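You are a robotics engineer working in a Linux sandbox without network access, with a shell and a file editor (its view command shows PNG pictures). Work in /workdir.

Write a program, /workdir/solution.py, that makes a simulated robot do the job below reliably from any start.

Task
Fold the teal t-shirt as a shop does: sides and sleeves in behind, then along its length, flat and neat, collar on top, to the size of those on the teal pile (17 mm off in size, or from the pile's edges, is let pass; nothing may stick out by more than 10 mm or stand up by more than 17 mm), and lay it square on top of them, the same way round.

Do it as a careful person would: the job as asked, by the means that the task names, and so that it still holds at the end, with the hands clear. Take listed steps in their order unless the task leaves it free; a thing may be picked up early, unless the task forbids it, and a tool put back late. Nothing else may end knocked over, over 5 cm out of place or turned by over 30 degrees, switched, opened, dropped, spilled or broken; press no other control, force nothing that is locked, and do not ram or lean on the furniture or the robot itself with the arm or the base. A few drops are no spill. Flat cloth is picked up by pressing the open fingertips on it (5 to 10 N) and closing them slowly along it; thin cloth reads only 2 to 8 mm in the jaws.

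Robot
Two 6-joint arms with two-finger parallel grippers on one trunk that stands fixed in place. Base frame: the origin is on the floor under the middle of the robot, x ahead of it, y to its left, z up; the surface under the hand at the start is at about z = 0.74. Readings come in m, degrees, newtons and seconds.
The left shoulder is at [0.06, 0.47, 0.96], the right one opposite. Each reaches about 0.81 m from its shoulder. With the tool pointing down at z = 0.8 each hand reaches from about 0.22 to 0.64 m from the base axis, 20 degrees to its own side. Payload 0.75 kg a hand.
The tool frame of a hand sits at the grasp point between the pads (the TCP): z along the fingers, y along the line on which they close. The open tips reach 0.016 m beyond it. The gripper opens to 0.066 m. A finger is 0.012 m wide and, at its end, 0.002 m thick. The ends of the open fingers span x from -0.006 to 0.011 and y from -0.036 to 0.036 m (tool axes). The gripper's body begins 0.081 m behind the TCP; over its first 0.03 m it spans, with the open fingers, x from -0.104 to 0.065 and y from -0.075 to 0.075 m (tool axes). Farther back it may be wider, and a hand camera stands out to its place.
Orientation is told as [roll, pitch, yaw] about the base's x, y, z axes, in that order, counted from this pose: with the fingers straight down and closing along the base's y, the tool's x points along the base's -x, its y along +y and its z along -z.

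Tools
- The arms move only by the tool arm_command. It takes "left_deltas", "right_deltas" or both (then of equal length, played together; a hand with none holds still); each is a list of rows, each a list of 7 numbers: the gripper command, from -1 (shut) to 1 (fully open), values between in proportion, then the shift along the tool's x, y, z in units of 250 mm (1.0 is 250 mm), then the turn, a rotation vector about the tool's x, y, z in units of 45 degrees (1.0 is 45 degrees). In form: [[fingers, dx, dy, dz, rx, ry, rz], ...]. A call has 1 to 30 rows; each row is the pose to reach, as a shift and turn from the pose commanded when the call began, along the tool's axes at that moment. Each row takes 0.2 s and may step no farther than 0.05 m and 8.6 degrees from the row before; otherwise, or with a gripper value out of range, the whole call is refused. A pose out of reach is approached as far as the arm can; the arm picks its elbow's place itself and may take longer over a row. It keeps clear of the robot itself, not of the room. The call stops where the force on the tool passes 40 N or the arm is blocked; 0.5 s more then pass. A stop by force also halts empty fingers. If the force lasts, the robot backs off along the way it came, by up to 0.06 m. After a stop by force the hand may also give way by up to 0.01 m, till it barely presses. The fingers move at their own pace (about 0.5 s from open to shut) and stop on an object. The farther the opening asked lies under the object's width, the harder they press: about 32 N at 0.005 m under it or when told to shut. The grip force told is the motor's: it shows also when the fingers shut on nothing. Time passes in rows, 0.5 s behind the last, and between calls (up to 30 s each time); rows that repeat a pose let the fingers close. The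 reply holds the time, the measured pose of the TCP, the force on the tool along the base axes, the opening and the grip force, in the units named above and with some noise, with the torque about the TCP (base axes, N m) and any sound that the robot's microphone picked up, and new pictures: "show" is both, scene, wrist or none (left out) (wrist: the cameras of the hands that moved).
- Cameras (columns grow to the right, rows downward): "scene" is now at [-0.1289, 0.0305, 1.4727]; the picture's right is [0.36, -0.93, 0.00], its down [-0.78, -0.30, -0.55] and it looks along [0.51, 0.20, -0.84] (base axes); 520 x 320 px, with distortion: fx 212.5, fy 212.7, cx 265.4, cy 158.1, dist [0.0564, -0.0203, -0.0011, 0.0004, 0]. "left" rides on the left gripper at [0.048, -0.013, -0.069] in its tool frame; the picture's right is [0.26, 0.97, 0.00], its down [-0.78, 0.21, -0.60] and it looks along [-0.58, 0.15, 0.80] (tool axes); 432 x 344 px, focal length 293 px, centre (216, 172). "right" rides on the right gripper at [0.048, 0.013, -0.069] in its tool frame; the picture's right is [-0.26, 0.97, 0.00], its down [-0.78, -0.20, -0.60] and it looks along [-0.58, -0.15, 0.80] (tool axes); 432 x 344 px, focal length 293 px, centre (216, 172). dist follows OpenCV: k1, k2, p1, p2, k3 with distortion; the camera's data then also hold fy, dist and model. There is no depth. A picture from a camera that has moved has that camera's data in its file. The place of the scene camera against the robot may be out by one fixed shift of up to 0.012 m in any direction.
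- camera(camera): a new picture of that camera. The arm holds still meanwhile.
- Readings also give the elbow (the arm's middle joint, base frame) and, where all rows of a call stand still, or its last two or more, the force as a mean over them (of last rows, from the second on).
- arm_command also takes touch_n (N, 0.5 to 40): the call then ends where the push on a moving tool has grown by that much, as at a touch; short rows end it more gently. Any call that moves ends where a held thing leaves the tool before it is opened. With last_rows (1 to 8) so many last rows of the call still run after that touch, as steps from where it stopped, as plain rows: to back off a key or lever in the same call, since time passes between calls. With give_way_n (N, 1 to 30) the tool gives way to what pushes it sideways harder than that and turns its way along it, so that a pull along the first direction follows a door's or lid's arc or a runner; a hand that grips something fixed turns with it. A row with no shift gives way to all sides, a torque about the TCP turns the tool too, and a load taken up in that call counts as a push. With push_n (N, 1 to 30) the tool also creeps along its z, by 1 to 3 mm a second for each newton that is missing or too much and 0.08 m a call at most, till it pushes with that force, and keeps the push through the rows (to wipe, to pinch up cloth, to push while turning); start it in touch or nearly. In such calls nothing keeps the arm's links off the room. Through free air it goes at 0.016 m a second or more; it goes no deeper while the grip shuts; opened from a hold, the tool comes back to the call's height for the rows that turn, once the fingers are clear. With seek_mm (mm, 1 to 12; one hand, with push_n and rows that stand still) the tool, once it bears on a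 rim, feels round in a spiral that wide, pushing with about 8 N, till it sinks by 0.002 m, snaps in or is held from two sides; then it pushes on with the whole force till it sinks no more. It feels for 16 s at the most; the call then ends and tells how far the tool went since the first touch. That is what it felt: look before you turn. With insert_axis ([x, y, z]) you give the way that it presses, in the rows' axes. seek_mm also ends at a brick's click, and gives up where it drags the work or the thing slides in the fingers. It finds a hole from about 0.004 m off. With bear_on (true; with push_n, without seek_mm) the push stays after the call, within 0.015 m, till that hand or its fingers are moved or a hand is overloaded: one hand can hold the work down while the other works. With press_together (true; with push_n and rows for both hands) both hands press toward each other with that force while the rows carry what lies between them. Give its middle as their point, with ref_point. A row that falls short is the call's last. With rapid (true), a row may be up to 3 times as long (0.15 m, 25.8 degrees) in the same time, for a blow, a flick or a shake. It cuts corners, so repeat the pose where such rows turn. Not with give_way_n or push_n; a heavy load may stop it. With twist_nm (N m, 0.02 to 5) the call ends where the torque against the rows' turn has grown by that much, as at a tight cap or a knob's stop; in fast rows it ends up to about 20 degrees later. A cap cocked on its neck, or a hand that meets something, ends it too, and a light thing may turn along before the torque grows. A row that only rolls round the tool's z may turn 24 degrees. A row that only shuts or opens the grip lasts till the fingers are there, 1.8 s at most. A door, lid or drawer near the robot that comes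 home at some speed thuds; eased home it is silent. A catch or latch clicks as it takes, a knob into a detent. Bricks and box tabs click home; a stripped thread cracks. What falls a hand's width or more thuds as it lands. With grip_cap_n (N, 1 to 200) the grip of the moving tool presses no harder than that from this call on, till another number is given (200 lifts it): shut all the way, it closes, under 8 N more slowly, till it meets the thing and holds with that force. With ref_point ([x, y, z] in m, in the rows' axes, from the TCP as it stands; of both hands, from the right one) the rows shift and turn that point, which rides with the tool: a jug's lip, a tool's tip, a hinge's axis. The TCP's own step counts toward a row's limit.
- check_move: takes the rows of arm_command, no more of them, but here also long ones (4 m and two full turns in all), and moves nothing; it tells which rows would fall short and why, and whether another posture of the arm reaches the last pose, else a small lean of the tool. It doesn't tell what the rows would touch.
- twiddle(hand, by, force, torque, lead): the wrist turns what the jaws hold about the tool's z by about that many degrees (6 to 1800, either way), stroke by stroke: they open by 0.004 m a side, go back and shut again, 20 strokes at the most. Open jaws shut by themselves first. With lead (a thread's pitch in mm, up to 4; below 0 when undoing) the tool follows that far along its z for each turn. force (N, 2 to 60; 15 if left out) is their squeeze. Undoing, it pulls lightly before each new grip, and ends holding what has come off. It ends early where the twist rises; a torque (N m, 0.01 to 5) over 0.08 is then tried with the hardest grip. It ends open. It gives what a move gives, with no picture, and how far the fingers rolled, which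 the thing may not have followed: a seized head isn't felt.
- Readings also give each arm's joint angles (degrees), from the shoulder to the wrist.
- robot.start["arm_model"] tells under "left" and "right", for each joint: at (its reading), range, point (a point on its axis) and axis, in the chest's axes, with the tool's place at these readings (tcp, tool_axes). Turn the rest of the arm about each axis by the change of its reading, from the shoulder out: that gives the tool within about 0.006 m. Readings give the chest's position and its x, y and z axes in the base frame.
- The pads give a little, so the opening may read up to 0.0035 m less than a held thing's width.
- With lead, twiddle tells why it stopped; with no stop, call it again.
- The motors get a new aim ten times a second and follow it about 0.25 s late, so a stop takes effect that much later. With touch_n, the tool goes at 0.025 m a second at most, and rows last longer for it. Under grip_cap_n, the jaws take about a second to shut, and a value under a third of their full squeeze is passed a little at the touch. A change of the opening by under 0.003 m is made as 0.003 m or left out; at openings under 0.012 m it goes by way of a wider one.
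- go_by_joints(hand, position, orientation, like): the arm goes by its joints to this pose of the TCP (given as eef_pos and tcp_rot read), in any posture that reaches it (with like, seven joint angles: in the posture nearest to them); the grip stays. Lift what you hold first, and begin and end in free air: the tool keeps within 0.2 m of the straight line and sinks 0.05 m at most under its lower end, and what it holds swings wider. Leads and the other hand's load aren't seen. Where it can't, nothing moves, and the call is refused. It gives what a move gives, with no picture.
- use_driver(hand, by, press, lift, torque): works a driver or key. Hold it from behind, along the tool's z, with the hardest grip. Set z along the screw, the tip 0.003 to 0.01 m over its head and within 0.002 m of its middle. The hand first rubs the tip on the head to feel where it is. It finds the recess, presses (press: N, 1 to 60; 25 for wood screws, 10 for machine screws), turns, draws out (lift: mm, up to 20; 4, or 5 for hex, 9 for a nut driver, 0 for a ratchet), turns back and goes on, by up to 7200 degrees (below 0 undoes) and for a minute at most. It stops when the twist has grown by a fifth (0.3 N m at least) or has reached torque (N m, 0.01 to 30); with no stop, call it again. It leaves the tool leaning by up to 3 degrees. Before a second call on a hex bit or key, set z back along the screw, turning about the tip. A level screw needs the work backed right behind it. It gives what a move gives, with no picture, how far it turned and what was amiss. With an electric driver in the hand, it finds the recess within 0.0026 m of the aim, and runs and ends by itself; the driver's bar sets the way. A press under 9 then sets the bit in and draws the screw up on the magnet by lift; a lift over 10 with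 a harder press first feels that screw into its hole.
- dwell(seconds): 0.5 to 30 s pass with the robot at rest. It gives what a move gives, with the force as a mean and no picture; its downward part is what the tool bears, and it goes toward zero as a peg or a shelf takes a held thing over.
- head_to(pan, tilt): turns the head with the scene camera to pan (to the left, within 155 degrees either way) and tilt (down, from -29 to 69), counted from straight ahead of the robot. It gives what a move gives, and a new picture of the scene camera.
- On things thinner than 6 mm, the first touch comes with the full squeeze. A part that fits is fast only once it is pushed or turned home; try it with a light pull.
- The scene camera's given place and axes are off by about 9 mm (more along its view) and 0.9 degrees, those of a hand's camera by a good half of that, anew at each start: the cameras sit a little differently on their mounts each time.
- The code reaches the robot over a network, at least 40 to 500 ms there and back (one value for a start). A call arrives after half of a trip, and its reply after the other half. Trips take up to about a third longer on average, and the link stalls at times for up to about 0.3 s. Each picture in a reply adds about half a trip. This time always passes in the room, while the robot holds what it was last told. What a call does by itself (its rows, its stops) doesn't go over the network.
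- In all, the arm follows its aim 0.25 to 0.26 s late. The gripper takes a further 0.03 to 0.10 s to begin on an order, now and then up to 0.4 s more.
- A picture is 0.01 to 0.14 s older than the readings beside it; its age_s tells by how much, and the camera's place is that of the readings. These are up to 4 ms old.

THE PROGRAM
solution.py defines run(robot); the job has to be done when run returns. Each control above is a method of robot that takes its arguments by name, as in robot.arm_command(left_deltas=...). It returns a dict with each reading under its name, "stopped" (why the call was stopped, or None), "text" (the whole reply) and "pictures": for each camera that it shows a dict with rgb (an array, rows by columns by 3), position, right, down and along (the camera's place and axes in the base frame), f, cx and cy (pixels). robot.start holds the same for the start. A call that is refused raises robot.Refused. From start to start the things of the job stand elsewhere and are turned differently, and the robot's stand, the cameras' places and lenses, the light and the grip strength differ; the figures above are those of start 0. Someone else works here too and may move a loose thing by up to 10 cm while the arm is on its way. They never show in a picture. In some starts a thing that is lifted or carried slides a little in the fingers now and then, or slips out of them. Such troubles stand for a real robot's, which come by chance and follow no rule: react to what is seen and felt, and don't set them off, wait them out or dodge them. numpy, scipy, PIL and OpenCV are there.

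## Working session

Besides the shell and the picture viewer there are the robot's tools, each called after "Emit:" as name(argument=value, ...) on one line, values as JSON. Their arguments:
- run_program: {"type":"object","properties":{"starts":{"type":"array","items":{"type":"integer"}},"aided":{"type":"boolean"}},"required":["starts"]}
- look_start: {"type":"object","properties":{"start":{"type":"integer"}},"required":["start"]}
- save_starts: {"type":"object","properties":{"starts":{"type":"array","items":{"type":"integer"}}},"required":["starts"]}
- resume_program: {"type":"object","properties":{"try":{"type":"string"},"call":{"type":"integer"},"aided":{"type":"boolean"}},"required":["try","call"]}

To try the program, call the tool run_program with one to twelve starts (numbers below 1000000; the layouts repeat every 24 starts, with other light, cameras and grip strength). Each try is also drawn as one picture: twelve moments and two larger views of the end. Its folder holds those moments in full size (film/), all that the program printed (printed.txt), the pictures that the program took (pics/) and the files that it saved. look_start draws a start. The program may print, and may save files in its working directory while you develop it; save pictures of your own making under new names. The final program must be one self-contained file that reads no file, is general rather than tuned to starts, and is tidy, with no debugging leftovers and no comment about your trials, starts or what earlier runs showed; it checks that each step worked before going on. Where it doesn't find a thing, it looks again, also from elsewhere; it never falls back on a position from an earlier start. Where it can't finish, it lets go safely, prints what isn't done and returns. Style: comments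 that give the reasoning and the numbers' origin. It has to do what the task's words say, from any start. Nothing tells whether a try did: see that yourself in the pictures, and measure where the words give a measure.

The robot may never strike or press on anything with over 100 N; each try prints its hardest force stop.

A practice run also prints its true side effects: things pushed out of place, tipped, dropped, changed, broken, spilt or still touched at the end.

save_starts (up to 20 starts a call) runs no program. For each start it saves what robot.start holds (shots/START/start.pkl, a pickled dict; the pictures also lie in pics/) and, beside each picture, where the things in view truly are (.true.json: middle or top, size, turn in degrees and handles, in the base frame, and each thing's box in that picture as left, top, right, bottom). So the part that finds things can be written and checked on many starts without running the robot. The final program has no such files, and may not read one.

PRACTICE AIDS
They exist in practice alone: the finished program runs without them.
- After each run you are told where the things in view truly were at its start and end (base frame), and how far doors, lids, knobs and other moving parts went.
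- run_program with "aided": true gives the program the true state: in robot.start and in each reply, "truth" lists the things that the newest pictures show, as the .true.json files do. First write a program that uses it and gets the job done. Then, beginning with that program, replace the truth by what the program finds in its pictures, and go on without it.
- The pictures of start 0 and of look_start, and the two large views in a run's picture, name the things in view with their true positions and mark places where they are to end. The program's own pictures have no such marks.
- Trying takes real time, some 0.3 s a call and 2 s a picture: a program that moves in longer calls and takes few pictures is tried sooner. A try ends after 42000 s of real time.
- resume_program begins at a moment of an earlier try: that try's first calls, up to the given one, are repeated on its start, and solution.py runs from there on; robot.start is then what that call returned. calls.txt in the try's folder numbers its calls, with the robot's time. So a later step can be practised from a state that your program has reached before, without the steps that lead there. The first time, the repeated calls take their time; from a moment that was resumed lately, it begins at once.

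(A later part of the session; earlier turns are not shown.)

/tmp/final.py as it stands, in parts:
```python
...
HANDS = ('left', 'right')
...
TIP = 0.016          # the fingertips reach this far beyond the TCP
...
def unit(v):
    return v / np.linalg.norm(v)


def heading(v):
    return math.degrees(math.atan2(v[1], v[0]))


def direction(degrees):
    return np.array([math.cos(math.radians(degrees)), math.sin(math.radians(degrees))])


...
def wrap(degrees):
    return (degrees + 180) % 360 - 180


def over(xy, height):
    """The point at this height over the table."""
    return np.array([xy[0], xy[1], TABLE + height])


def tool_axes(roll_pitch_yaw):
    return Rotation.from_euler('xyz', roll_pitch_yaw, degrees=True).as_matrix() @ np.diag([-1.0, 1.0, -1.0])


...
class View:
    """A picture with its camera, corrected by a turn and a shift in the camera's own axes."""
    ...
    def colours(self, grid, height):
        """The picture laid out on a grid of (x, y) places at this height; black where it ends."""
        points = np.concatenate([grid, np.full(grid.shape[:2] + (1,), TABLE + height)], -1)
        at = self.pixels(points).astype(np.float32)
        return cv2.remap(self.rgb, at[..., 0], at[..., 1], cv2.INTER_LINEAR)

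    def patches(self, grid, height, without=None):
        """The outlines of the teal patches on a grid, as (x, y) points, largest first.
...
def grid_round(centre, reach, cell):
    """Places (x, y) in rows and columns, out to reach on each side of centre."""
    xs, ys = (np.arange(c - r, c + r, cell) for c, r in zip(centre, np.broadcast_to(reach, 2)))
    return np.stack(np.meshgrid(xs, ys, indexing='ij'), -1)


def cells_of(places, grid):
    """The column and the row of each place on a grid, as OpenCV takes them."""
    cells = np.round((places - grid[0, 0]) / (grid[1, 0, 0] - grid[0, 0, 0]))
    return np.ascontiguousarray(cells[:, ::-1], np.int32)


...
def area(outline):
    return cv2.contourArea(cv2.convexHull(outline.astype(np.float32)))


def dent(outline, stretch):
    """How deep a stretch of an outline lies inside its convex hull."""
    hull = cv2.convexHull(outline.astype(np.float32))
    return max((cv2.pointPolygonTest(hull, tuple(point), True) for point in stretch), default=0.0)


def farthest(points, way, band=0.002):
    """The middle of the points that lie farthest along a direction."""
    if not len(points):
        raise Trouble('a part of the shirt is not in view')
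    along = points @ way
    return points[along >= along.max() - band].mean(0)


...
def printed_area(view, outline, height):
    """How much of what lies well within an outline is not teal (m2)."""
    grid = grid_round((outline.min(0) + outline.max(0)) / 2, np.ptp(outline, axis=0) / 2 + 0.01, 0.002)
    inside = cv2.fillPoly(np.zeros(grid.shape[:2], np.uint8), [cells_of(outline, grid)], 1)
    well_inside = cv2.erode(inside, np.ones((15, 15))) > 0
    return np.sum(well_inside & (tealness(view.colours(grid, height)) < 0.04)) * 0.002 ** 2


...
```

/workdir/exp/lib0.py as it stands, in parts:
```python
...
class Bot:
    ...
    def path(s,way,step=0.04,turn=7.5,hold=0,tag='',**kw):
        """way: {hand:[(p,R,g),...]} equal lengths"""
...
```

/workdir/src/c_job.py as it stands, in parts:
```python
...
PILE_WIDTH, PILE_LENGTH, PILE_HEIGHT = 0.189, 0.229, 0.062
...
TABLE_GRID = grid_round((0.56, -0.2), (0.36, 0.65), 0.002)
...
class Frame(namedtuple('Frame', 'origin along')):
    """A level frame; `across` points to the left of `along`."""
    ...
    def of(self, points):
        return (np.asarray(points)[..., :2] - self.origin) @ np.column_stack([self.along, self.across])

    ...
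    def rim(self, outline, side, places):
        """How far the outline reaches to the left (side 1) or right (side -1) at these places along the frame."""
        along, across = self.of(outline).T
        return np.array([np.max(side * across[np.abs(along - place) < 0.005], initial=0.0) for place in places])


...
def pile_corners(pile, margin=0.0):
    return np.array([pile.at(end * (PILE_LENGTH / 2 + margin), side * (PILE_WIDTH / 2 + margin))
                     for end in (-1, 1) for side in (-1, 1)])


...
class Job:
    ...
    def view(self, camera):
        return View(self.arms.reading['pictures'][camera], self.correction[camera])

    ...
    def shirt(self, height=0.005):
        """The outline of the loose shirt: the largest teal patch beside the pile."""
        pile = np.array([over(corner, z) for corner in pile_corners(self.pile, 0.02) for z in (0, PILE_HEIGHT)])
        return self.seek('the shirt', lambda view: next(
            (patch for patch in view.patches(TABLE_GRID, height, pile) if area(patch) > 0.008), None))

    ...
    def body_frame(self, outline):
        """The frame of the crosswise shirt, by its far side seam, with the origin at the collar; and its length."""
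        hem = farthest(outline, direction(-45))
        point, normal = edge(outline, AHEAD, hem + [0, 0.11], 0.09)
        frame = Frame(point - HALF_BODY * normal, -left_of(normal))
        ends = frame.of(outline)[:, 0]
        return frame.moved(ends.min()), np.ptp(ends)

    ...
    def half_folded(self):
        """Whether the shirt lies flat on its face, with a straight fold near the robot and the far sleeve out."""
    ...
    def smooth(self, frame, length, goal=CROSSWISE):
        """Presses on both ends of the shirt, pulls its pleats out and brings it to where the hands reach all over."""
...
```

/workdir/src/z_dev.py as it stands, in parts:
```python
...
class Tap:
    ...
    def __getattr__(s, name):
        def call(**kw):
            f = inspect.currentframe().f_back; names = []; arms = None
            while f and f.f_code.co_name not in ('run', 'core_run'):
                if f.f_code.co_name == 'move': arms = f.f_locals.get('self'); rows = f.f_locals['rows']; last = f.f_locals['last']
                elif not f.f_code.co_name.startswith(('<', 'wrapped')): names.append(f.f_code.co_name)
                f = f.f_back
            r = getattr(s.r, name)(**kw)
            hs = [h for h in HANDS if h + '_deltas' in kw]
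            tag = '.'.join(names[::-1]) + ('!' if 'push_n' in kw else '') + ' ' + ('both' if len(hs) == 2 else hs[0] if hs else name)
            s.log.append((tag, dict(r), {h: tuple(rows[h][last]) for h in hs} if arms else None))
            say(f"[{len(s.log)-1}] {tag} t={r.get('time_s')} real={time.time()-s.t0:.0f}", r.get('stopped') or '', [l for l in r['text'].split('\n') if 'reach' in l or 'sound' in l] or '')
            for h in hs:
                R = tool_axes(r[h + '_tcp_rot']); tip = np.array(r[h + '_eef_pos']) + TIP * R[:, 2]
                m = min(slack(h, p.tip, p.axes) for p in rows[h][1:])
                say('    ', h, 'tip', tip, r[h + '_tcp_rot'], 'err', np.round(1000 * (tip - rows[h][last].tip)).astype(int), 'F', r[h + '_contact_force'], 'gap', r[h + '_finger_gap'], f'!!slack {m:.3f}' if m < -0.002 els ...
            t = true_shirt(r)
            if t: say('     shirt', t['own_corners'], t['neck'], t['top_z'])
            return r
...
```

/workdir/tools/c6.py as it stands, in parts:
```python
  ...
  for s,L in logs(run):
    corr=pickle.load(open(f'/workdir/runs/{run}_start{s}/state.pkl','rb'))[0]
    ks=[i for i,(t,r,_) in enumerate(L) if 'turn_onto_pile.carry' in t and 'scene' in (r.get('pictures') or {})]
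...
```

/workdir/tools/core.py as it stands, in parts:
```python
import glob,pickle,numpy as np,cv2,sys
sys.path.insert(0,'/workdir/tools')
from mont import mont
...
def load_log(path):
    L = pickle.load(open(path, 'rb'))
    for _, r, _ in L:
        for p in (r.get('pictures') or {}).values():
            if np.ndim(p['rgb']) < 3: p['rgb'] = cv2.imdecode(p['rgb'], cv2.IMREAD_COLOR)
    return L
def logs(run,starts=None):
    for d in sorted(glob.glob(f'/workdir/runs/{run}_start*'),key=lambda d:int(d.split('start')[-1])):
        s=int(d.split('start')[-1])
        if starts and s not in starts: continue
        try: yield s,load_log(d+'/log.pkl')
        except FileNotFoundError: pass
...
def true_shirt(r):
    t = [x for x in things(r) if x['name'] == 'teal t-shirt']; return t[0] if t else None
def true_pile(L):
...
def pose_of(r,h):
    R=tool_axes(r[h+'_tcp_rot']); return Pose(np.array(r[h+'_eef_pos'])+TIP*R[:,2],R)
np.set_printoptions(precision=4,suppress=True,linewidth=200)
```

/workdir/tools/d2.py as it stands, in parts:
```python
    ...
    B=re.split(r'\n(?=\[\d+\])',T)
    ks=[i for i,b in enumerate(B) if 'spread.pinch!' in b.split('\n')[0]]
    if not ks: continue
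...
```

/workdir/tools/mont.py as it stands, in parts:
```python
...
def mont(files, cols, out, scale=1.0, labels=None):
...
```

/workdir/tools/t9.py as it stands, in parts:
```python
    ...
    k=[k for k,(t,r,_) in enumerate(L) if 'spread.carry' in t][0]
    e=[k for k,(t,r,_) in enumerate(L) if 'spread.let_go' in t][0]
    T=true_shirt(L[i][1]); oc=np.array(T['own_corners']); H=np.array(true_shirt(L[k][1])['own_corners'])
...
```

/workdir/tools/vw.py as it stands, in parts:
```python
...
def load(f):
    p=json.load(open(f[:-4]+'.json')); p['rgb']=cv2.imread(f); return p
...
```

View /tmp/a.png

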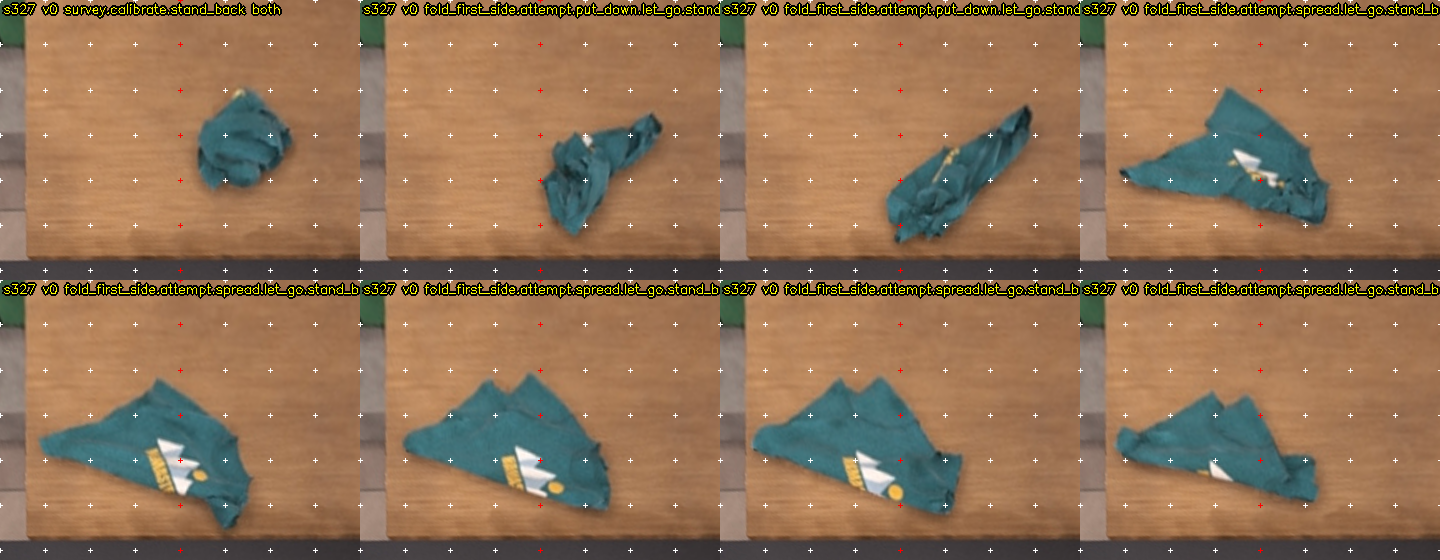

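```bash
cd /workdir && cat tools/core.py tools/vw.py tools/mont.py; cat > tools/d3.py <<'E'
import sys,glob,pickle,re
sys.path.insert(0,'/workdir/tools')
from core import *
from mont import mont
ims=[];labs=[]
for run in sys.argv[1:]:
  for d in sorted(glob.glob(f'runs/{run}_start*')):
    L=load_log(d+'/log.pkl'); corr,pile=pickle.load(open(d+'/state.pkl','rb'))
    k=[i for i,(t,r,c) in enumerate(L) if 'spread.pinch!' in t][0]
    v=View(L[k-4][1]['pictures']['scene'],corr['scene'])
    T=[x for x in (L[k-4][1]['truth']['things'] if isinstance(L[k-4][1]['truth'],dict) else L[k-4][1]['truth']) if x['name']=='teal t-shirt'][0]
    C=np.array(T['own_corners'])[:,:2]
    heap=min([p for p in v.patches(TABLE_GRID,0.01) if area(p)>0.008],key=lambda p:np.linalg.norm(p.mean(0)-C.mean(0)))
    m=heap.mean(0); g=grid_round(m,0.17,0.001)
    im=np.ascontiguousarray(v.colours(g,0.01)[...,::-1]).astype(np.uint8)
    P=lambda p: tuple(int(x) for x in cells_of(np.array([p[:2]]),g)[0])
    for c in C: cv2.circle(im,P(c),3,(0,0,255),-1)
    r=L[k-1][1]
    for h in HANDS:
        R=tool_axes(r[h+'_tcp_rot']); t=np.array(r[h+'_eef_pos'])+TIP*R[:,2]; w=r[h+'_finger_gap']/2
        cv2.line(im,P(t-w*R[:,1]),P(t+w*R[:,1]),(0,255,255),2)
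    out=[]
    for way in (140,-100):
        p=farthest(heap,direction(way)); cv2.circle(im,P(p),4,(255,255,255),1)
        q=p
        for _ in range(10): q=farthest(heap,unit(q-m),0.003)
        cv2.circle(im,P(q),6,(0,255,0),1)
        sec=heap[np.array([abs(wrap(heading(x-m)-way))<30 for x in heap])]
        s=sec[np.argmax(np.linalg.norm(sec-m,axis=1))]; cv2.circle(im,P(s),2,(255,0,255),-1)
        out+=[round(heading(s-m)),round(1000*np.linalg.norm(s-m))]
    ims.append(np.ascontiguousarray(im[::-1,::-1])); labs.append(f"{d[-3:]} L{int(d[-3:])%24} {out}")
mont(ims,6,'/tmp/a.png',0.8,labs)
E
python3 tools/d3.py 095 096
```

```text
import glob,pickle,numpy as np,cv2,sys
sys.path.insert(0,'/workdir/tools')
from mont import mont
for f in sorted(glob.glob('/workdir/src/[a-y]_*.py')): exec(compile(open(f).read(),f,'exec'))
def load_log(path):
    L = pickle.load(open(path, 'rb'))
    for _, r, _ in L:
        for p in (r.get('pictures') or {}).values():
            if np.ndim(p['rgb']) < 3: p['rgb'] = cv2.imdecode(p['rgb'], cv2.IMREAD_COLOR)
    return L
def logs(run,starts=None):
    for d in sorted(glob.glob(f'/workdir/runs/{run}_start*'),key=lambda d:int(d.split('start')[-1])):
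        s=int(d.split('start')[-1])
        if starts and s not in starts: continue
        try: yield s,load_log(d+'/log.pkl')
        except FileNotFoundError: pass
def things(r):
    t = r.get('truth'); return (t['things'] if isinstance(t, dict) else t) or []
def true_shirt(r):
    t = [x for x in things(r) if x['name'] == 'teal t-shirt']; return t[0] if t else None
def true_pile(L):
    for _,r,_ in L:
        for x in things(r):
            if x['name'].startswith('folded') and x['centre'][2]>0.785: return x
def pose_of(r,h):
    R=tool_axes(r[h+'_tcp_rot']); return Pose(np.array(r[h+'_eef_pos'])+TIP*R[:,2],R)
np.set_printoptions(precision=4,suppress=True,linewidth=200)
import sys,json,cv2,numpy as np,re
sys.path.insert(0,'/workdir/tools')
from mont import mont
from top import project
def load(f):
    p=json.load(open(f[:-4]+'.json')); p['rgb']=cv2.imread(f); return p
def topv(p,z=0.745,x0=0.15,x1=0.8,y0=-0.33,y1=0.33,res=0.0015,grid=True):
    xs=np.arange(x1,x0,-res); ys=np.arange(y1,y0,-res)
    X,Y=np.meshgrid(xs,ys,indexing='ij')
    uv=project(p,np.stack([X,Y,np.full_like(X,z)],-1)).astype(np.float32)
    t=cv2.remap(p['rgb'],uv[...,0],uv[...,1],cv2.INTER_CUBIC)
    if grid:
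        for x in np.arange(0.1,1,0.1):
            for y in np.arange(-0.8,0.5,0.1):
                cv2.drawMarker(t,(int((y1-y)/res),int((x1-x)/res)),(255,255,255) if abs(y)>0.01 else (0,0,255),cv2.MARKER_CROSS,5)
    return t
def lab(f): return re.sub(r'.*start(\d+).*/(\d+)_(.).*',r's\1 \2\3',f)
if __name__=='__main__':
    # vw.py out cols res files  (env BOX=x0,x1,y0,y1 Z=)
    import os
    box=list(map(float,os.environ.get('BOX','0.15,0.8,-0.33,0.33').split(',')))
    fs=sys.argv[4:]
    mont([topv(load(f),float(os.environ.get('Z',0.745)),*box,res=float(sys.argv[3])) for f in fs],int(sys.argv[2]),sys.argv[1],1.0,[lab(f) for f in fs])
import sys, cv2, numpy as np
def mont(files, cols, out, scale=1.0, labels=None):
    ims=[]
    for i,f in enumerate(files):
        im=cv2.imread(f) if isinstance(f,str) else f
        if scale!=1: im=cv2.resize(im,None,fx=scale,fy=scale,interpolation=cv2.INTER_AREA if scale<1 else cv2.INTER_CUBIC)
        im=im.copy()
        lab=labels[i] if labels else (f[-28:] if isinstance(f,str) else str(i))
        cv2.putText(im,lab,(3,13),cv2.FONT_HERSHEY_SIMPLEX,0.42,(0,0,0),3);cv2.putText(im,lab,(3,13),cv2.FONT_HERSHEY_SIMPLEX,0.42,(0,255,255),1)
        ims.append(im)
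    h=max(i.shape[0] for i in ims);w=max(i.shape[1] for i in ims)
    rows=(len(ims)+cols-1)//cols
    M=np.zeros((rows*h,cols*w,3),np.uint8)
    for k,im in enumerate(ims):
        r,c=divmod(k,cols);M[r*h:r*h+im.shape[0],c*w:c*w+im.shape[1]]=im
    cv2.imwrite(out,M)
if __name__=='__main__':
    mont(sys.argv[4:],int(sys.argv[2]),sys.argv[1],float(sys.argv[3]))
```

View /tmp/a.png

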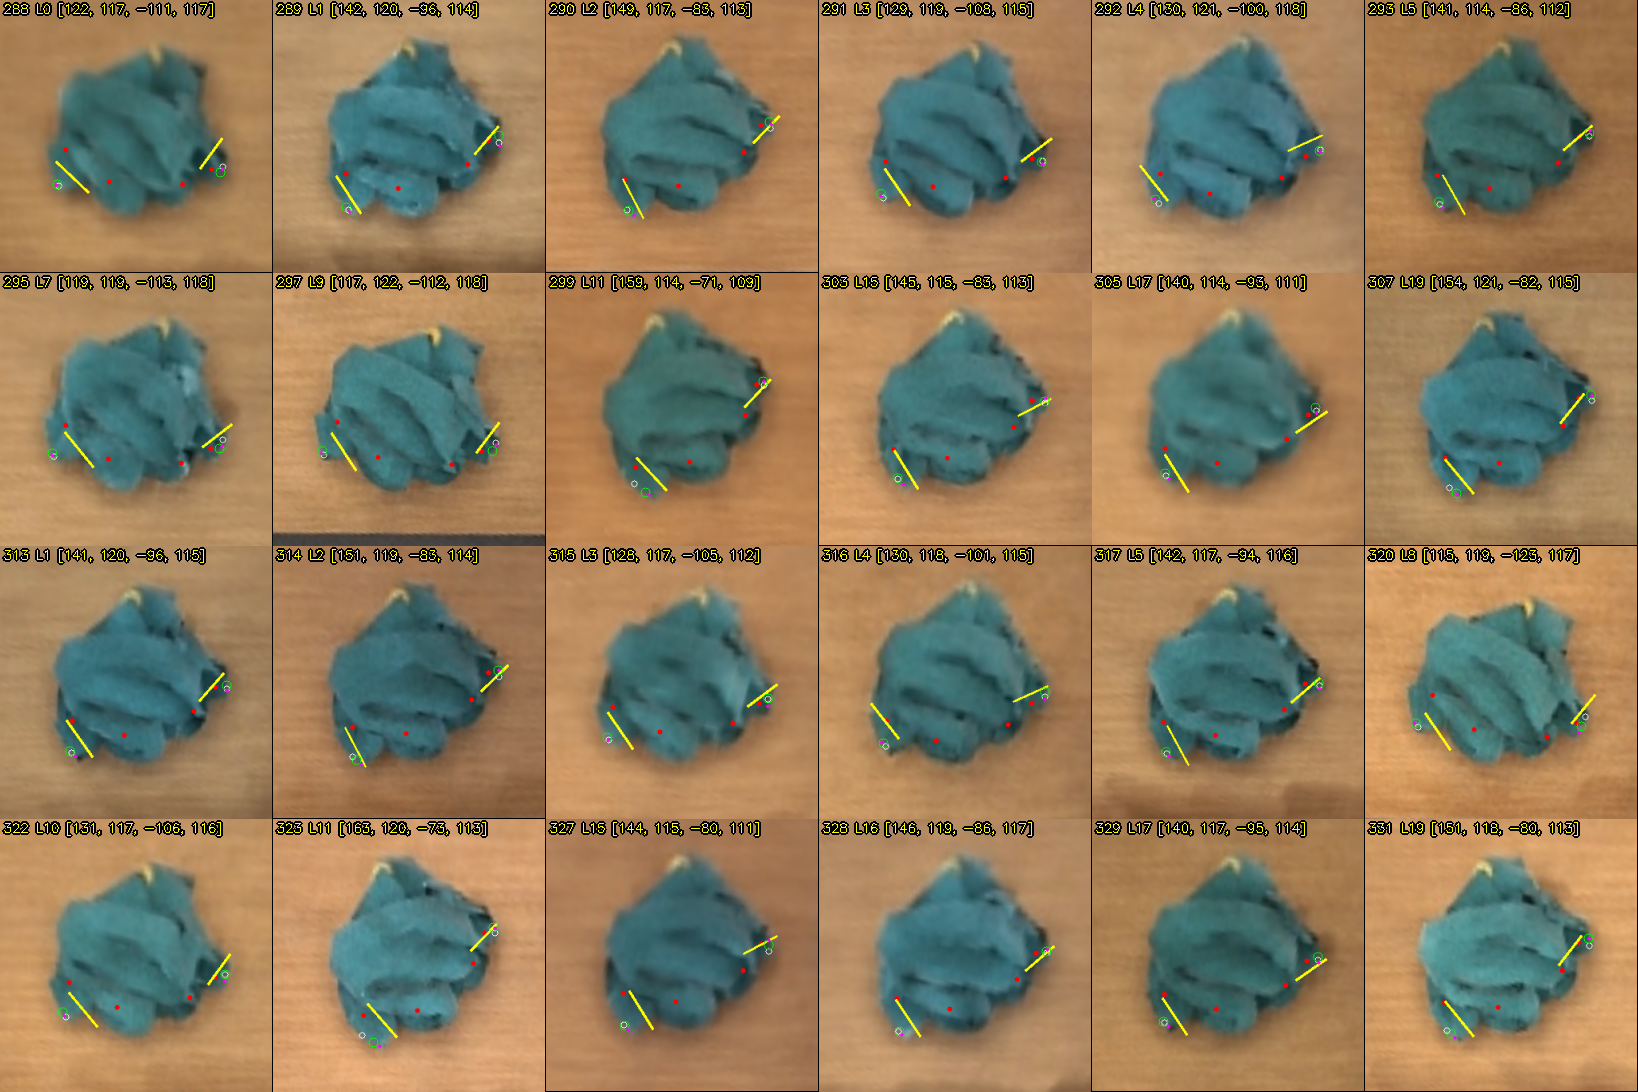

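```bash
cd /workdir && cat tools/y7.py; python3 tools/y7.py 096 last; python3 tools/y7.py 095 last; grep -B7 -A12 "passed its limit" runs/096_start314/log.txt | cut -c1-260; echo; grep -B7 -A12 "passed its limit" runs/096_start329/log.txt | cut -c1-260
```

```text
exec(open('tools/y2.py').read().split("if __name__")[0])
mm=lambda v:np.round(1000*np.asarray(v)).astype(int)
ims=[];labs=[]
def draw(W,g,h,lab):
    u,v=np.meshgrid(np.arange(0.15,-0.15,-0.0008),np.arange(0.13,-0.13,-0.0008),indexing='ij'); G=g.origin+u[...,None]*g.along+v[...,None]*g.across
    im=np.ascontiguousarray(np.clip(W.colours(G,h)*1.2,0,255).astype(np.uint8)[...,::-1])
    for m,c in ((0,(0,255,255)),(0.01,(0,0,255))):
        cv2.rectangle(im,(round((0.13-0.0945-m)/0.0008),round((0.15-0.1145-m)/0.0008)),(round((0.13+0.0945+m)/0.0008),round((0.15+0.1145+m)/0.0008)),c,1)
    ims.append(im); labs.append(lab)
mode=sys.argv[2] if len(sys.argv)>2 else 'last'
for run in sys.argv[1].split(','):
  for s,L in logs(run,list(map(int,sys.argv[3].split(','))) if len(sys.argv)>3 else None):
    corr=pickle.load(open(f'/workdir/runs/{run}_start{s}/state.pkl','rb'))[0]
    downs=[i for i,(t,r,_) in enumerate(L) if 'from_above' in t and 'right' in (r.get('pictures') or {})]
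    g=None
    for n,i in enumerate(downs):
        V=View(L[i][1]['pictures']['right'],corr['right']); h=PILE_HEIGHT+(0.013 if n else 0)
        F=[x for x in folded_shirts(V,grid_round(BENCH.origin,0.2,0.001),h) if x[0].near(BENCH,0.1,25)]
        if not F: print(run,s,i,'NONE'); continue
        if g is None: g=F[0][0]
        o=F[0][1]; q=g.of(o); pl=np.arange(-0.1,0.101,0.025); T=true_shirt(L[i][1])
        print(run,s,i,'top',T and mm(T['top_z']-0.802),'size',mm(np.ptp(q,axis=0)),'mid',mm((q.min(0)+q.max(0))/2),'over',mm(np.max(np.abs(q)-(0.1145,0.0945))),'print',np.round(np.array(g.way_to(F[0][0]))*(1000,1000,1)),'L',mm(g.rim(o,1,pl)-0.0945),'R',mm(g.rim(o,-1,pl)-0.0945))
        if mode=='all' or (mode=='laid' and n) or i==downs[-1] or (mode=='ends' and n==1) or (mode=='pile' and n==0): draw(V,g,h,f'{run} {s}.{i}')
mont(ims,min(6,len(ims)),'/tmp/a.png',1.0,labs)
096 313 72 top -24 size [215 179] mid [-3 -2] over -3 print [0. 0. 0.] L [-13 -10 -10  -8  -8  -7  -8  -8 -35] R [-11  -8  -7  -5  -5  -3  -3  -4 -38]
096 313 104 top 38 size [232 187] mid [-15   6] over 17 print [-5.  3.  6.] L [-16 -12 -11  -5   0   3   4  -2 -42] R [-13 -12 -11  -9  -8  -7  -8  -7 -44]
096 314 112 top -19 size [214 179] mid [-4 -2] over -3 print [0. 0. 0.] L [-14 -10 -10  -8  -8  -8  -8  -8 -39] R [-11  -7  -6  -4  -4  -3  -3  -3 -38]
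096 314 144 top 40 size [228 185] mid [-15   4] over 15 print [-6. -2.  9.] L [-17 -13 -12  -6  -2   1   1 -10 -44] R [-13 -11 -10  -8  -6  -6  -6  -6 -45]
096 315 85 top -24 size [211 177] mid [-4 -1] over -5 print [0. 0. 0.] L [-15 -11 -11  -9  -8  -8  -8  -8 -39] R [-11  -7  -8  -6  -6  -5  -6  -6 -40]
096 315 116 top 34 size [226 182] mid [-2 -4] over 0 print [11.  3. -2.] L [ -9  -8  -8 -10 -10 -10 -11 -11 -23] R [-15 -11 -10  -9  -5  -1   0   0 -35]
096 316 104 top -15 size [214 178] mid [-2 -3] over -3 print [0. 0. 0.] L [-94 -94 -26 -27 -30 -24  -9  -9 -35] R [-11  -7  -6  -5  -4  -3  -4  -5 -39]
096 316 135 top 34 size [233 186] mid [ 1 -9] over 7 print [ 13. -14.   0.] L [-19 -23 -27 -30 -35 -34 -11 -13 -22] R [ -5  -2  -2   3   4   6   7   2 -23]
096 317 81 top -22 size [218 181] mid [-3 -2] over -2 print [0. 0. 0.] L [-12  -9  -9  -7  -7  -6  -7  -7 -31] R [-10  -6  -6  -4  -3  -2  -3  -3 -36]
096 317 113 top 32 size [234 187] mid [-2 -9] over 8 print [ 6. -8. -6.] L [-14  -9 -11 -12 -11 -10 -11 -11 -26] R [-13  -9  -7  -2   3   6   7   6 -10]
096 320 110 top -26 size [217 182] mid [-2 -2] over -1 print [0. 0. 0.] L [-14 -11 -10  -8  -7  -6  -6  -6 -28] R [-10  -6  -5  -5  -4  -2  -2  -2 -32]
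096 320 141 top 32 size [233 204] mid [-3  5] over 13 print [5. 4. 0.] L [ 3  5  4  7 10 12 12 11 -3] R [ -5  -6  -5  -3   0   2   2   1 -21]
096 322 69 top -25 size [219 182] mid [-2 -2] over -2 print [0. 0. 0.] L [-14 -10 -10  -8  -7  -7  -6  -6 -28] R [ -8  -6  -6  -4  -3  -2  -2  -2 -30]
096 322 100 top 36 size [234 199] mid [ 4 -2] over 8 print [11. -7. -4.] L [-4 -1 -1 -4 -4 -4 -3  1 -8] R [-13  -9  -7  -3   1   5   8   6  -3]
096 328 81 top -22 size [215 182] mid [-4 -4] over 1 print [0. 0. 0.] L [-13 -10  -9  -8  -8  -9  -9  -9 -38] R [ -9  -5  -5  -3  -1   0   0   1 -35]
096 328 112 top 35 size [225 180] mid [-4 -2] over 2 print [12.  5.  2.] L [-11  -7 -10  -8  -7  -7  -7 -10 -22] R [-14  -8  -7  -6  -4  -3  -3  -2 -29]
096 329 83 top -14 size [222 184] mid [-2 -2] over 0 print [0. 0. 0.] L [-11  -8  -8  -6  -5  -6  -5  -5 -24] R [ -7  -4  -4  -2  -1   0  -2  -2 -31]
096 329 114 top 38 size [244 216] mid [ 1 -5] over 19 print [17. 11.  5.] L [-7  2  0 -2  0  5  8  8 -2] R [-10  -5   0   7  12  17  19  14 -12]
096 331 69 top -25 size [218 180] mid [-3 -1] over -3 print [0. 0. 0.] L [-10  -8  -8  -8  -6  -9 -10 -11 -32] R [-14 -11 -11  -8  -5  -4  -4  -3 -37]
096 331 101 top 31 size [242 193] mid [-1 -3] over 8 print [  8. -13.  -7.] L [-10 -10  -6  -8 -11  -7  -4  -1  -9] R [-16 -12 -12 -10  -4   2   4   3 -13]
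095 288 66 top -24 size [211 176] mid [-4 -2] over -5 print [0. 0. 0.] L [-17 -12 -12 -10 -10  -9  -9  -9 -40] R [-12  -9  -8  -6  -6  -5  -6  -6 -40]
095 288 96 top 35 size [227 189] mid [-5  5] over 5 print [ 8. -3.  1.] L [ -9  -7  -5  -2   2   4   5   2 -26] R [-14 -11  -9  -6  -7  -5  -6  -6 -27]
095 289 93 top -20 size [223 185] mid [-2 -2] over 0 print [0. 0. 0.] L [-10  -7  -7  -5  -5  -4  -6  -6 -20] R [ -8  -5  -5  -2  -1   0   0  -1 -32]
095 289 123 top 36 size [245 194] mid [-12   2] over 20 print [1. 1. 6.] L [-14  -9  -5  -1   1   2   4   2 -24] R [ -7  -5  -6  -4  -3  -1   0  -1 -17]
095 290 78 top -28 size [214 178] mid [-3 -2] over -3 print [0. 0. 0.] L [-94 -94 -11  -9  -8  -8  -8  -8 -37] R [-11  -7  -7  -6  -4  -3  -4  -4 -37]
095 290 108 top 35 size [235 198] mid [-3 11] over 15 print [5. 7. 8.] L [ -1   4   4  10  14  15   8   4 -19] R [-15 -10 -10  -8  -7  -6  -7  -7 -15]
095 291 75 top -27 size [216 179] mid [-3 -4] over -1 print [0. 0. 0.] L [-15 -11 -11  -9  -9  -9  -9  -9 -36] R [ -8  -5  -5  -3  -3  -1  -2  -2 -35]
095 291 105 top 33 size [235 201] mid [ -2 -11] over 17 print [ 8. -8. -7.] L [-10 -10 -12 -12 -11  -8  -7  -6 -15] R [-11  -8  -8   1   7  13  17  14 -15]
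095 292 79 top -25 size [217 178] mid [-2 -6] over 0 print [0. 0. 0.] L [-94 -94 -15 -19 -24 -14 -11 -12 -33] R [ -8  -4  -4  -1  -2   0  -1  -1 -35]
095 292 109 top 35 size [242 201] mid [ 0 -4] over 10 print [13. -0.  1.] L [-16 -12 -94 -20 -26 -23   2   0 -17] R [ -7  -5   0   4   6  10   5   5 -12]
095 293 78 top -28 size [211 175] mid [-4 -3] over -4 print [0. 0. 0.] L [-94 -94 -12 -11 -11 -10 -11 -12 -43] R [-12  -9  -8  -6  -5  -5  -5  -4 -41]
095 293 108 top 31 size [231 196] mid [-6 -2] over 7 print [ 3. -8. -5.] L [-15  -9 -14 -12  -9  -6  -2   1 -19] R [-17 -12 -10  -5  -1   4   5   1 -92]
095 295 82 top -25 size [217 182] mid [-3 -1] over -2 print [0. 0. 0.] L [-14 -10  -9  -7  -7  -6  -6  -5 -34] R [-10  -6  -6  -5  -4  -2  -4  -3 -35]
095 295 112 top 31 size [190 191] mid [12  7] over 8 print [-7. -6. -2.] L [-94 -15 -10  -8  -3   1   6   8 -33] R [-94  -9 -10  -8  -7  -6  -7  -6 -27]
095 297 79 top -29 size [212 175] mid [-4 -2] over -5 print [0. 0. 0.] L [-15 -12 -11 -10  -9  -9  -9  -9 -41] R [-13  -8  -8  -7  -7  -5  -6  -5 -40]
095 297 109 top 35 size [222 193] mid [-6  0] over 3 print [0. 2. 6.] L [-18 -13 -10  -7  -3   1   3   0 -30] R [-11  -7  -6  -5  -3   1   2   1 -19]
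095 299 69 top -27 size [220 183] mid [-1 -3] over 0 print [0. 0. 0.] L [-94 -94  -9  -7  -7  -7  -7  -6 -21] R [ -8  -4  -4  -2  -1   0  -1   0 -31]
095 299 99 top 33 size [243 211] mid [ -3 -13] over 24 print [ 2. -8. -9.] L [ -5  -2  -6  -7  -9  -6  -3  -6 -20] R [-13  -7  -5   2  11  18  23  23  -6]
095 303 86 top -23 size [223 187] mid [-1 -4] over 3 print [0. 0. 0.] L [-13 -10  -9  -7  -7  -6  -6  -5 -19] R [ -9  -6  -5  -2   0   2   2   3 -22]
095 303 116 top 30 size [237 204] mid [  2 -11] over 18 print [16.  8. -3.] L [-10 -94 -94  -6  -5  -4  -3  -4  -6] R [-12  -9  -4   1   7  13  18  18  -6]
095 305 130 top -21 size [212 179] mid [-4 -4] over -1 print [0. 0. 0.] L [-14 -11 -11  -9  -9  -9  -9 -10 -41] R [ -7  -4  -4  -3  -2  -1  -3  -3 -40]
095 305 160 top 30 size [235 217] mid [1 0] over 14 print [ 12. -23.  -6.] L [ -5   2   7   8  12  14  12  -8 -13] R [ -4  -2   0   2   5   8  11  14 -15]
095 307 95 top -22 size [224 187] mid [-1 -5] over 4 print [0. 0. 0.] L [-10  -6  -7  -6  -6  -7  -7  -8 -19] R [ -2   1   1   3   3   3   3   3 -30]
095 307 125 top 40 size [249 197] mid [ 3 -1] over 13 print [ 19. -14.  -1.] L [ -5  -2  -2  -2   2   3   0   0 -18] R [-7 -2 -1  4  5  2  4  2 -4]
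[88] fetch_pile.drag_pile.slide.press.stand_back right t=262.2 real=1803  
     right tip [0.2972, -0.4455, 1.1084] [1.1, -23.4, 19.7] err [-3, 5, -12] F [0.0, 0.2, -0.8] gap 0.0656  
     shirt [[0.275, 0.128, 0.745], [0.276, 0.108, 0.748], [0.382, 0.137, 0.745], [0.377, 0.027, 0.752]] [0.28, 0.117, 0.742] 0.783
  > folded -> F(0.362,-0.522,-27.0)
[89] fetch_pile.drag_pile.slide.press right t=264.9 real=1805  
     right tip [0.3586, -0.511, 0.8119] [0.1, 0.7, -25.8] err [-3, 11, -2] F [0.3, -0.1, 1.8] gap 0.0  
     shirt [[0.275, 0.128, 0.745], [0.276, 0.108, 0.748], [0.382, 0.137, 0.745], [0.377, 0.027, 0.752]] [0.28, 0.117, 0.742] 0.783
[90] fetch_pile.drag_pile.slide.press.glide! right t=266.6 real=1808 stopped in row 6 (right hand): the force on the tool passed its limit at 40 N (the readings are from after the stop); the commanded pose is now the measured one 
     right tip [0.3589, -0.5114, 0.7984] [0.1, 0.4, -25.7] err [-6, -70, -16] F [-0.4, -0.6, 2.9] gap 0.0002  
     shirt [[0.275, 0.128, 0.745], [0.276, 0.108, 0.748], [0.382, 0.137, 0.745], [0.377, 0.027, 0.752]] [0.28, 0.117, 0.742] 0.783
[91] fetch_pile.drag_pile.slide.press.stand_back right t=269.4 real=1812  
     right tip [0.2992, -0.4519, 1.1143] [0.2, -24.2, 19.3] err [-1, -2, -6] F [0.6, 0.4, -0.9] gap 0.0658  
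     shirt [[0.275, 0.128, 0.745], [0.276, 0.108, 0.748], [0.382, 0.137, 0.745], [0.377, 0.027, 0.752]] [0.28, 0.117, 0.742] 0.783
  > folded -> F(0.362,-0.522,-26.9)
[92] fetch_pile.drag_pile.slide.press right t=272.1 real=1814  
     right tip [0.3652, -0.5208, 0.8197] [0.3, -0.5, -26.5] err [4, 1, 6] F [0.8, -0.2, 1.1] gap 0.0  
     shirt [[0.275, 0.128, 0.745], [0.276, 0.108, 0.748], [0.382, 0.137, 0.745], [0.377, 0.027, 0.752]] [0.28, 0.117, 0.742] 0.783
[93] fetch_pile.drag_pile.slide.press.glide! right t=275.7 real=1820  
     right tip [0.3711, -0.4515, 0.7965] [0.3, -1.2, -27.9] err [6, -10, -17] F [-1.1, -4.9, 13.5] gap 0.0  
     shirt [[0.275, 0.128, 0.745], [0.276, 0.108, 0.748], [0.382, 0.137, 0.745], [0.377, 0.027, 0.752]] [0.28, 0.117, 0.742] 0.783

[65] fetch_pile.drag_pile.slide.press.stand_back right t=183.3 real=1039  
     right tip [0.2985, -0.443, 1.1082] [1.0, -23.3, 20.1] err [-1, 7, -12] F [-0.7, 0.8, -1.3] gap 0.0659  
     shirt [[0.273, 0.134, 0.742], [0.299, 0.046, 0.754], [0.386, 0.121, 0.744], [0.339, 0.021, 0.757]] [0.28, 0.109, 0.742] 0.788
  > folded -> F(0.436,-0.375,6.8)
[66] fetch_pile.drag_pile.slide.press right t=185.7 real=1040  
     right tip [0.4278, -0.3669, 0.8117] [0.4, 1.0, 7.7] err [-8, 9, -2] F [0.4, 0.5, 0.5] gap 0.0  
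     shirt [[0.273, 0.134, 0.742], [0.299, 0.046, 0.754], [0.386, 0.121, 0.744], [0.339, 0.021, 0.757]] [0.28, 0.109, 0.742] 0.788
[67] fetch_pile.drag_pile.slide.press.glide! right t=187.4 real=1043 stopped in row 6 (right hand): the force on the tool passed its limit at 40 N (the readings are from after the stop); the commanded pose is now the measured one 
     right tip [0.4288, -0.3667, 0.8001] [0.4, 0.6, 7.6] err [18, -67, -14] F [0.8, -0.1, 2.3] gap 0.0  
     shirt [[0.273, 0.134, 0.742], [0.299, 0.046, 0.754], [0.386, 0.121, 0.744], [0.339, 0.021, 0.757]] [0.28, 0.109, 0.742] 0.788
[68] fetch_pile.drag_pile.slide.press.stand_back right t=190.0 real=1046  
     right tip [0.2978, -0.4501, 1.1141] [0.4, -24.4, 19.8] err [-2, 0, -6] F [0.4, 0.9, -1.3] gap 0.0659  
     shirt [[0.273, 0.134, 0.742], [0.299, 0.046, 0.754], [0.386, 0.121, 0.744], [0.339, 0.021, 0.757]] [0.28, 0.109, 0.742] 0.788
  > folded -> F(0.436,-0.375,7.0)
[69] fetch_pile.drag_pile.slide.press right t=192.3 real=1048  
     right tip [0.4355, -0.3754, 0.8186] [0.1, -0.5, 7.1] err [0, 0, 5] F [0.2, -0.1, 0.8] gap 0.0  
     shirt [[0.273, 0.134, 0.742], [0.299, 0.046, 0.754], [0.386, 0.121, 0.744], [0.339, 0.021, 0.757]] [0.28, 0.109, 0.742] 0.788
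[70] fetch_pile.drag_pile.slide.press.glide! right t=196.0 real=1054  
     right tip [0.417, -0.31, 0.7957] [-0.3, -1.2, 6.2] err [6, -11, -18] F [-0.7, -6.2, 12.4] gap 0.0  
     shirt [[0.273, 0.134, 0.742], [0.299, 0.046, 0.754], [0.386, 0.121, 0.744], [0.339, 0.021, 0.757]] [0.28, 0.109, 0.742] 0.788
```

```bash
cd /workdir && cat > tools/d4.py <<'E'
import sys,glob,pickle,re
sys.path.insert(0,'/workdir/tools')
from core import *
ims=[];labs=[]
for run in sys.argv[1:]:
  for d in sorted(glob.glob(f'runs/{run}_start*')):
    L=load_log(d+'/log.pkl'); corr,pile=pickle.load(open(d+'/state.pkl','rb')); pile=Frame(*pile)
    P=np.array([over(corner, z) for corner in pile_corners(pile, 0.02) for z in (0, PILE_HEIGHT)])
    for t,r,c in L:
        if 'spread.let_go' not in t or 'scene' not in r['pictures']: continue
        v=View(r['pictures']['scene'],corr['scene'])
        o=v.patches(TABLE_GRID,0.005,P)[0]
        g=grid_round((0.52,0.1),(0.33,0.42),0.003)
        im=np.ascontiguousarray(v.colours(g,0.0)[...,::-1]).astype(np.uint8)
        a,b=farthest(o,direction(-52)),farthest(o,direction(28))
        ims.append(np.ascontiguousarray(im[::-1,::-1])); labs.append(f"{d[-3:]} L{int(d[-3:])%24} A{cv2.contourArea(o.astype(np.float32)):.3f} H{area(o):.3f} {np.linalg.norm(a-b):.3f} {heading(b-a):.0f}")
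mont(ims,6,'/tmp/a.png',1,labs)
E
python3 tools/d4.py 095 096
```

```text
(no output)
```

View /tmp/a.png

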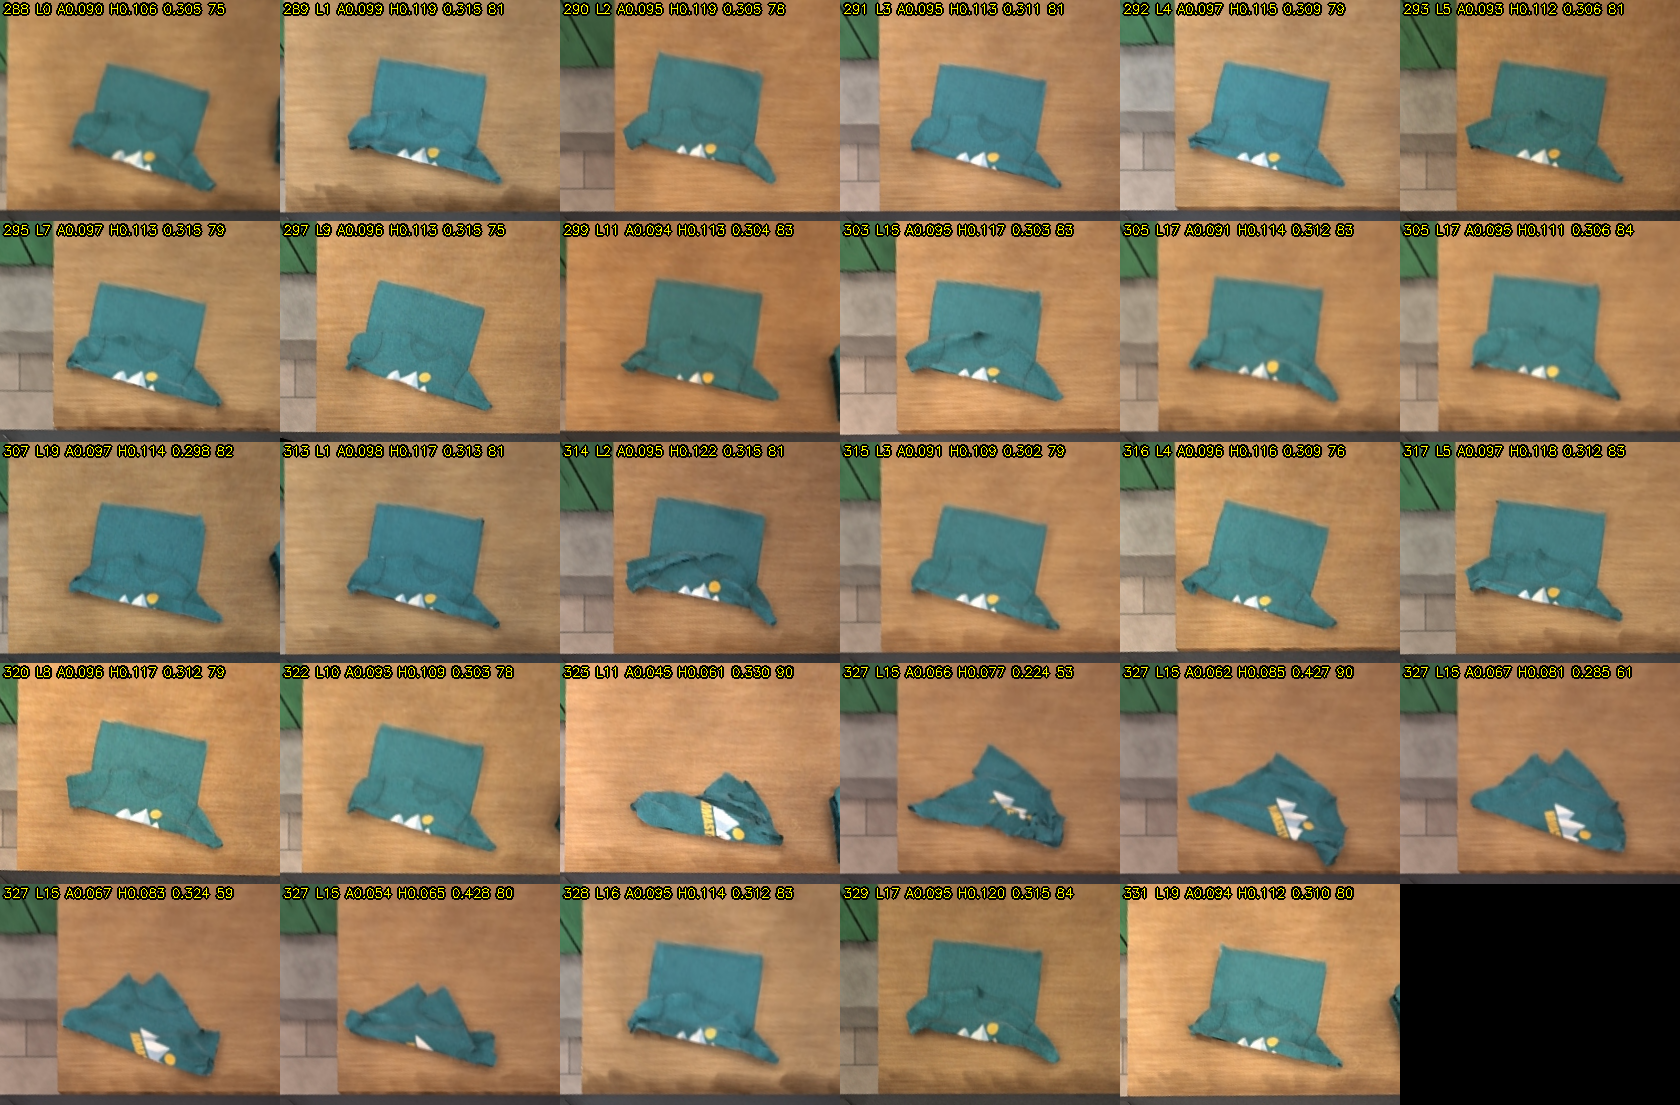

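```bash
cd /workdir && cat > tools/d5.py <<'E'
import sys,glob,pickle,re
sys.path.insert(0,'/workdir/tools')
from core import *
ims=[];labs=[]
class R: pass
for run in sys.argv[1].split(','):
  for d in sorted(glob.glob(f'runs/{run}_start*')):
    if len(sys.argv)>2 and d[-3:] not in sys.argv[2]: continue
    L=load_log(d+'/log.pkl'); corr,pile=pickle.load(open(d+'/state.pkl','rb'))
    for t,r,c in L:
        if not re.search('fold_first_side.smooth.*stand_back',t): continue
        R.start=r; j=Job(R); j.correction=corr; j.pile=Frame(*pile); self=j
        outline = self.shirt()
        frame, length = self.body_frame(outline)
        cuff = frame.of(farthest(outline, unit(frame.across - 0.35 * frame.along)))
        fold = frame.rim(outline, -1, np.arange(0.02, 0.41, 0.02))
        neckline = outline[np.linalg.norm(outline - frame.origin, axis=1) < 0.045]
        print(d,j.half_folded(),'len',round(length,3),'cuff',cuff,'dent',round(dent(outline,neckline),4),'fold',round(fold.min(),3),round(fold.max(),3),round(fold[-8:].mean(),3),'print',printed_area(self.view('scene'), outline, 0.005),frame.origin)
        g=grid_round((0.45,0.15),(0.25,0.3),0.0016)
        im=np.ascontiguousarray(j.view('scene').colours(g,0.0)[...,::-1]).astype(np.uint8)
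        ims.append(np.ascontiguousarray(im[::-1,::-1])); labs.append(f"{d[-3:]} L{int(d[-3:])%24} {j.half_folded()}")
mont(ims,3 if len(ims)<10 else 6,'/tmp/a.png',1 if len(ims)<10 else 0.7,labs)
E
python3 tools/d5.py 095,096 307,314,316
```

```text
runs/095_start307 False len 0.422 cuff [0.0933 0.2453] dent 0.011 fold 0.014 0.07 0.066 print 0.0 [0.3593 0.3167]
runs/095_start307 False len 0.434 cuff [0.114  0.2368] dent 0.0099 fold 0.018 0.086 0.076 print 0.004376 [0.395 0.324]
runs/095_start307 True len 0.441 cuff [0.1245 0.2461] dent 0.0077 fold 0.06 0.075 0.061 print 0.0 [0.3611 0.3304]
runs/096_start314 False len 0.44 cuff [0.1115 0.2469] dent 0.0037 fold 0.057 0.084 0.076 print 0.0 [0.3728 0.3315]
runs/096_start314 False len 0.442 cuff [0.1298 0.2319] dent 0.008 fold 0.077 0.09 0.087 print 0.005436 [0.3813 0.3387]
runs/096_start314 True len 0.451 cuff [0.1289 0.2536] dent 0.0077 fold 0.06 0.073 0.071 print 0.0 [0.3552 0.3416]
runs/096_start316 False len 0.448 cuff [0.1079 0.2347] dent 0.0061 fold 0.0 0.075 0.024 print 0.0 [0.3747 0.3463]
runs/096_start316 False len 0.417 cuff [0.0824 0.2307] dent 0.0101 fold 0.061 0.079 0.066 print 0.0053879999999999996 [0.3896 0.3203]
runs/096_start316 True len 0.439 cuff [0.1298 0.2252] dent 0.0109 fold 0.07 0.079 0.075 print 0.0 [0.38   0.3349]
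```

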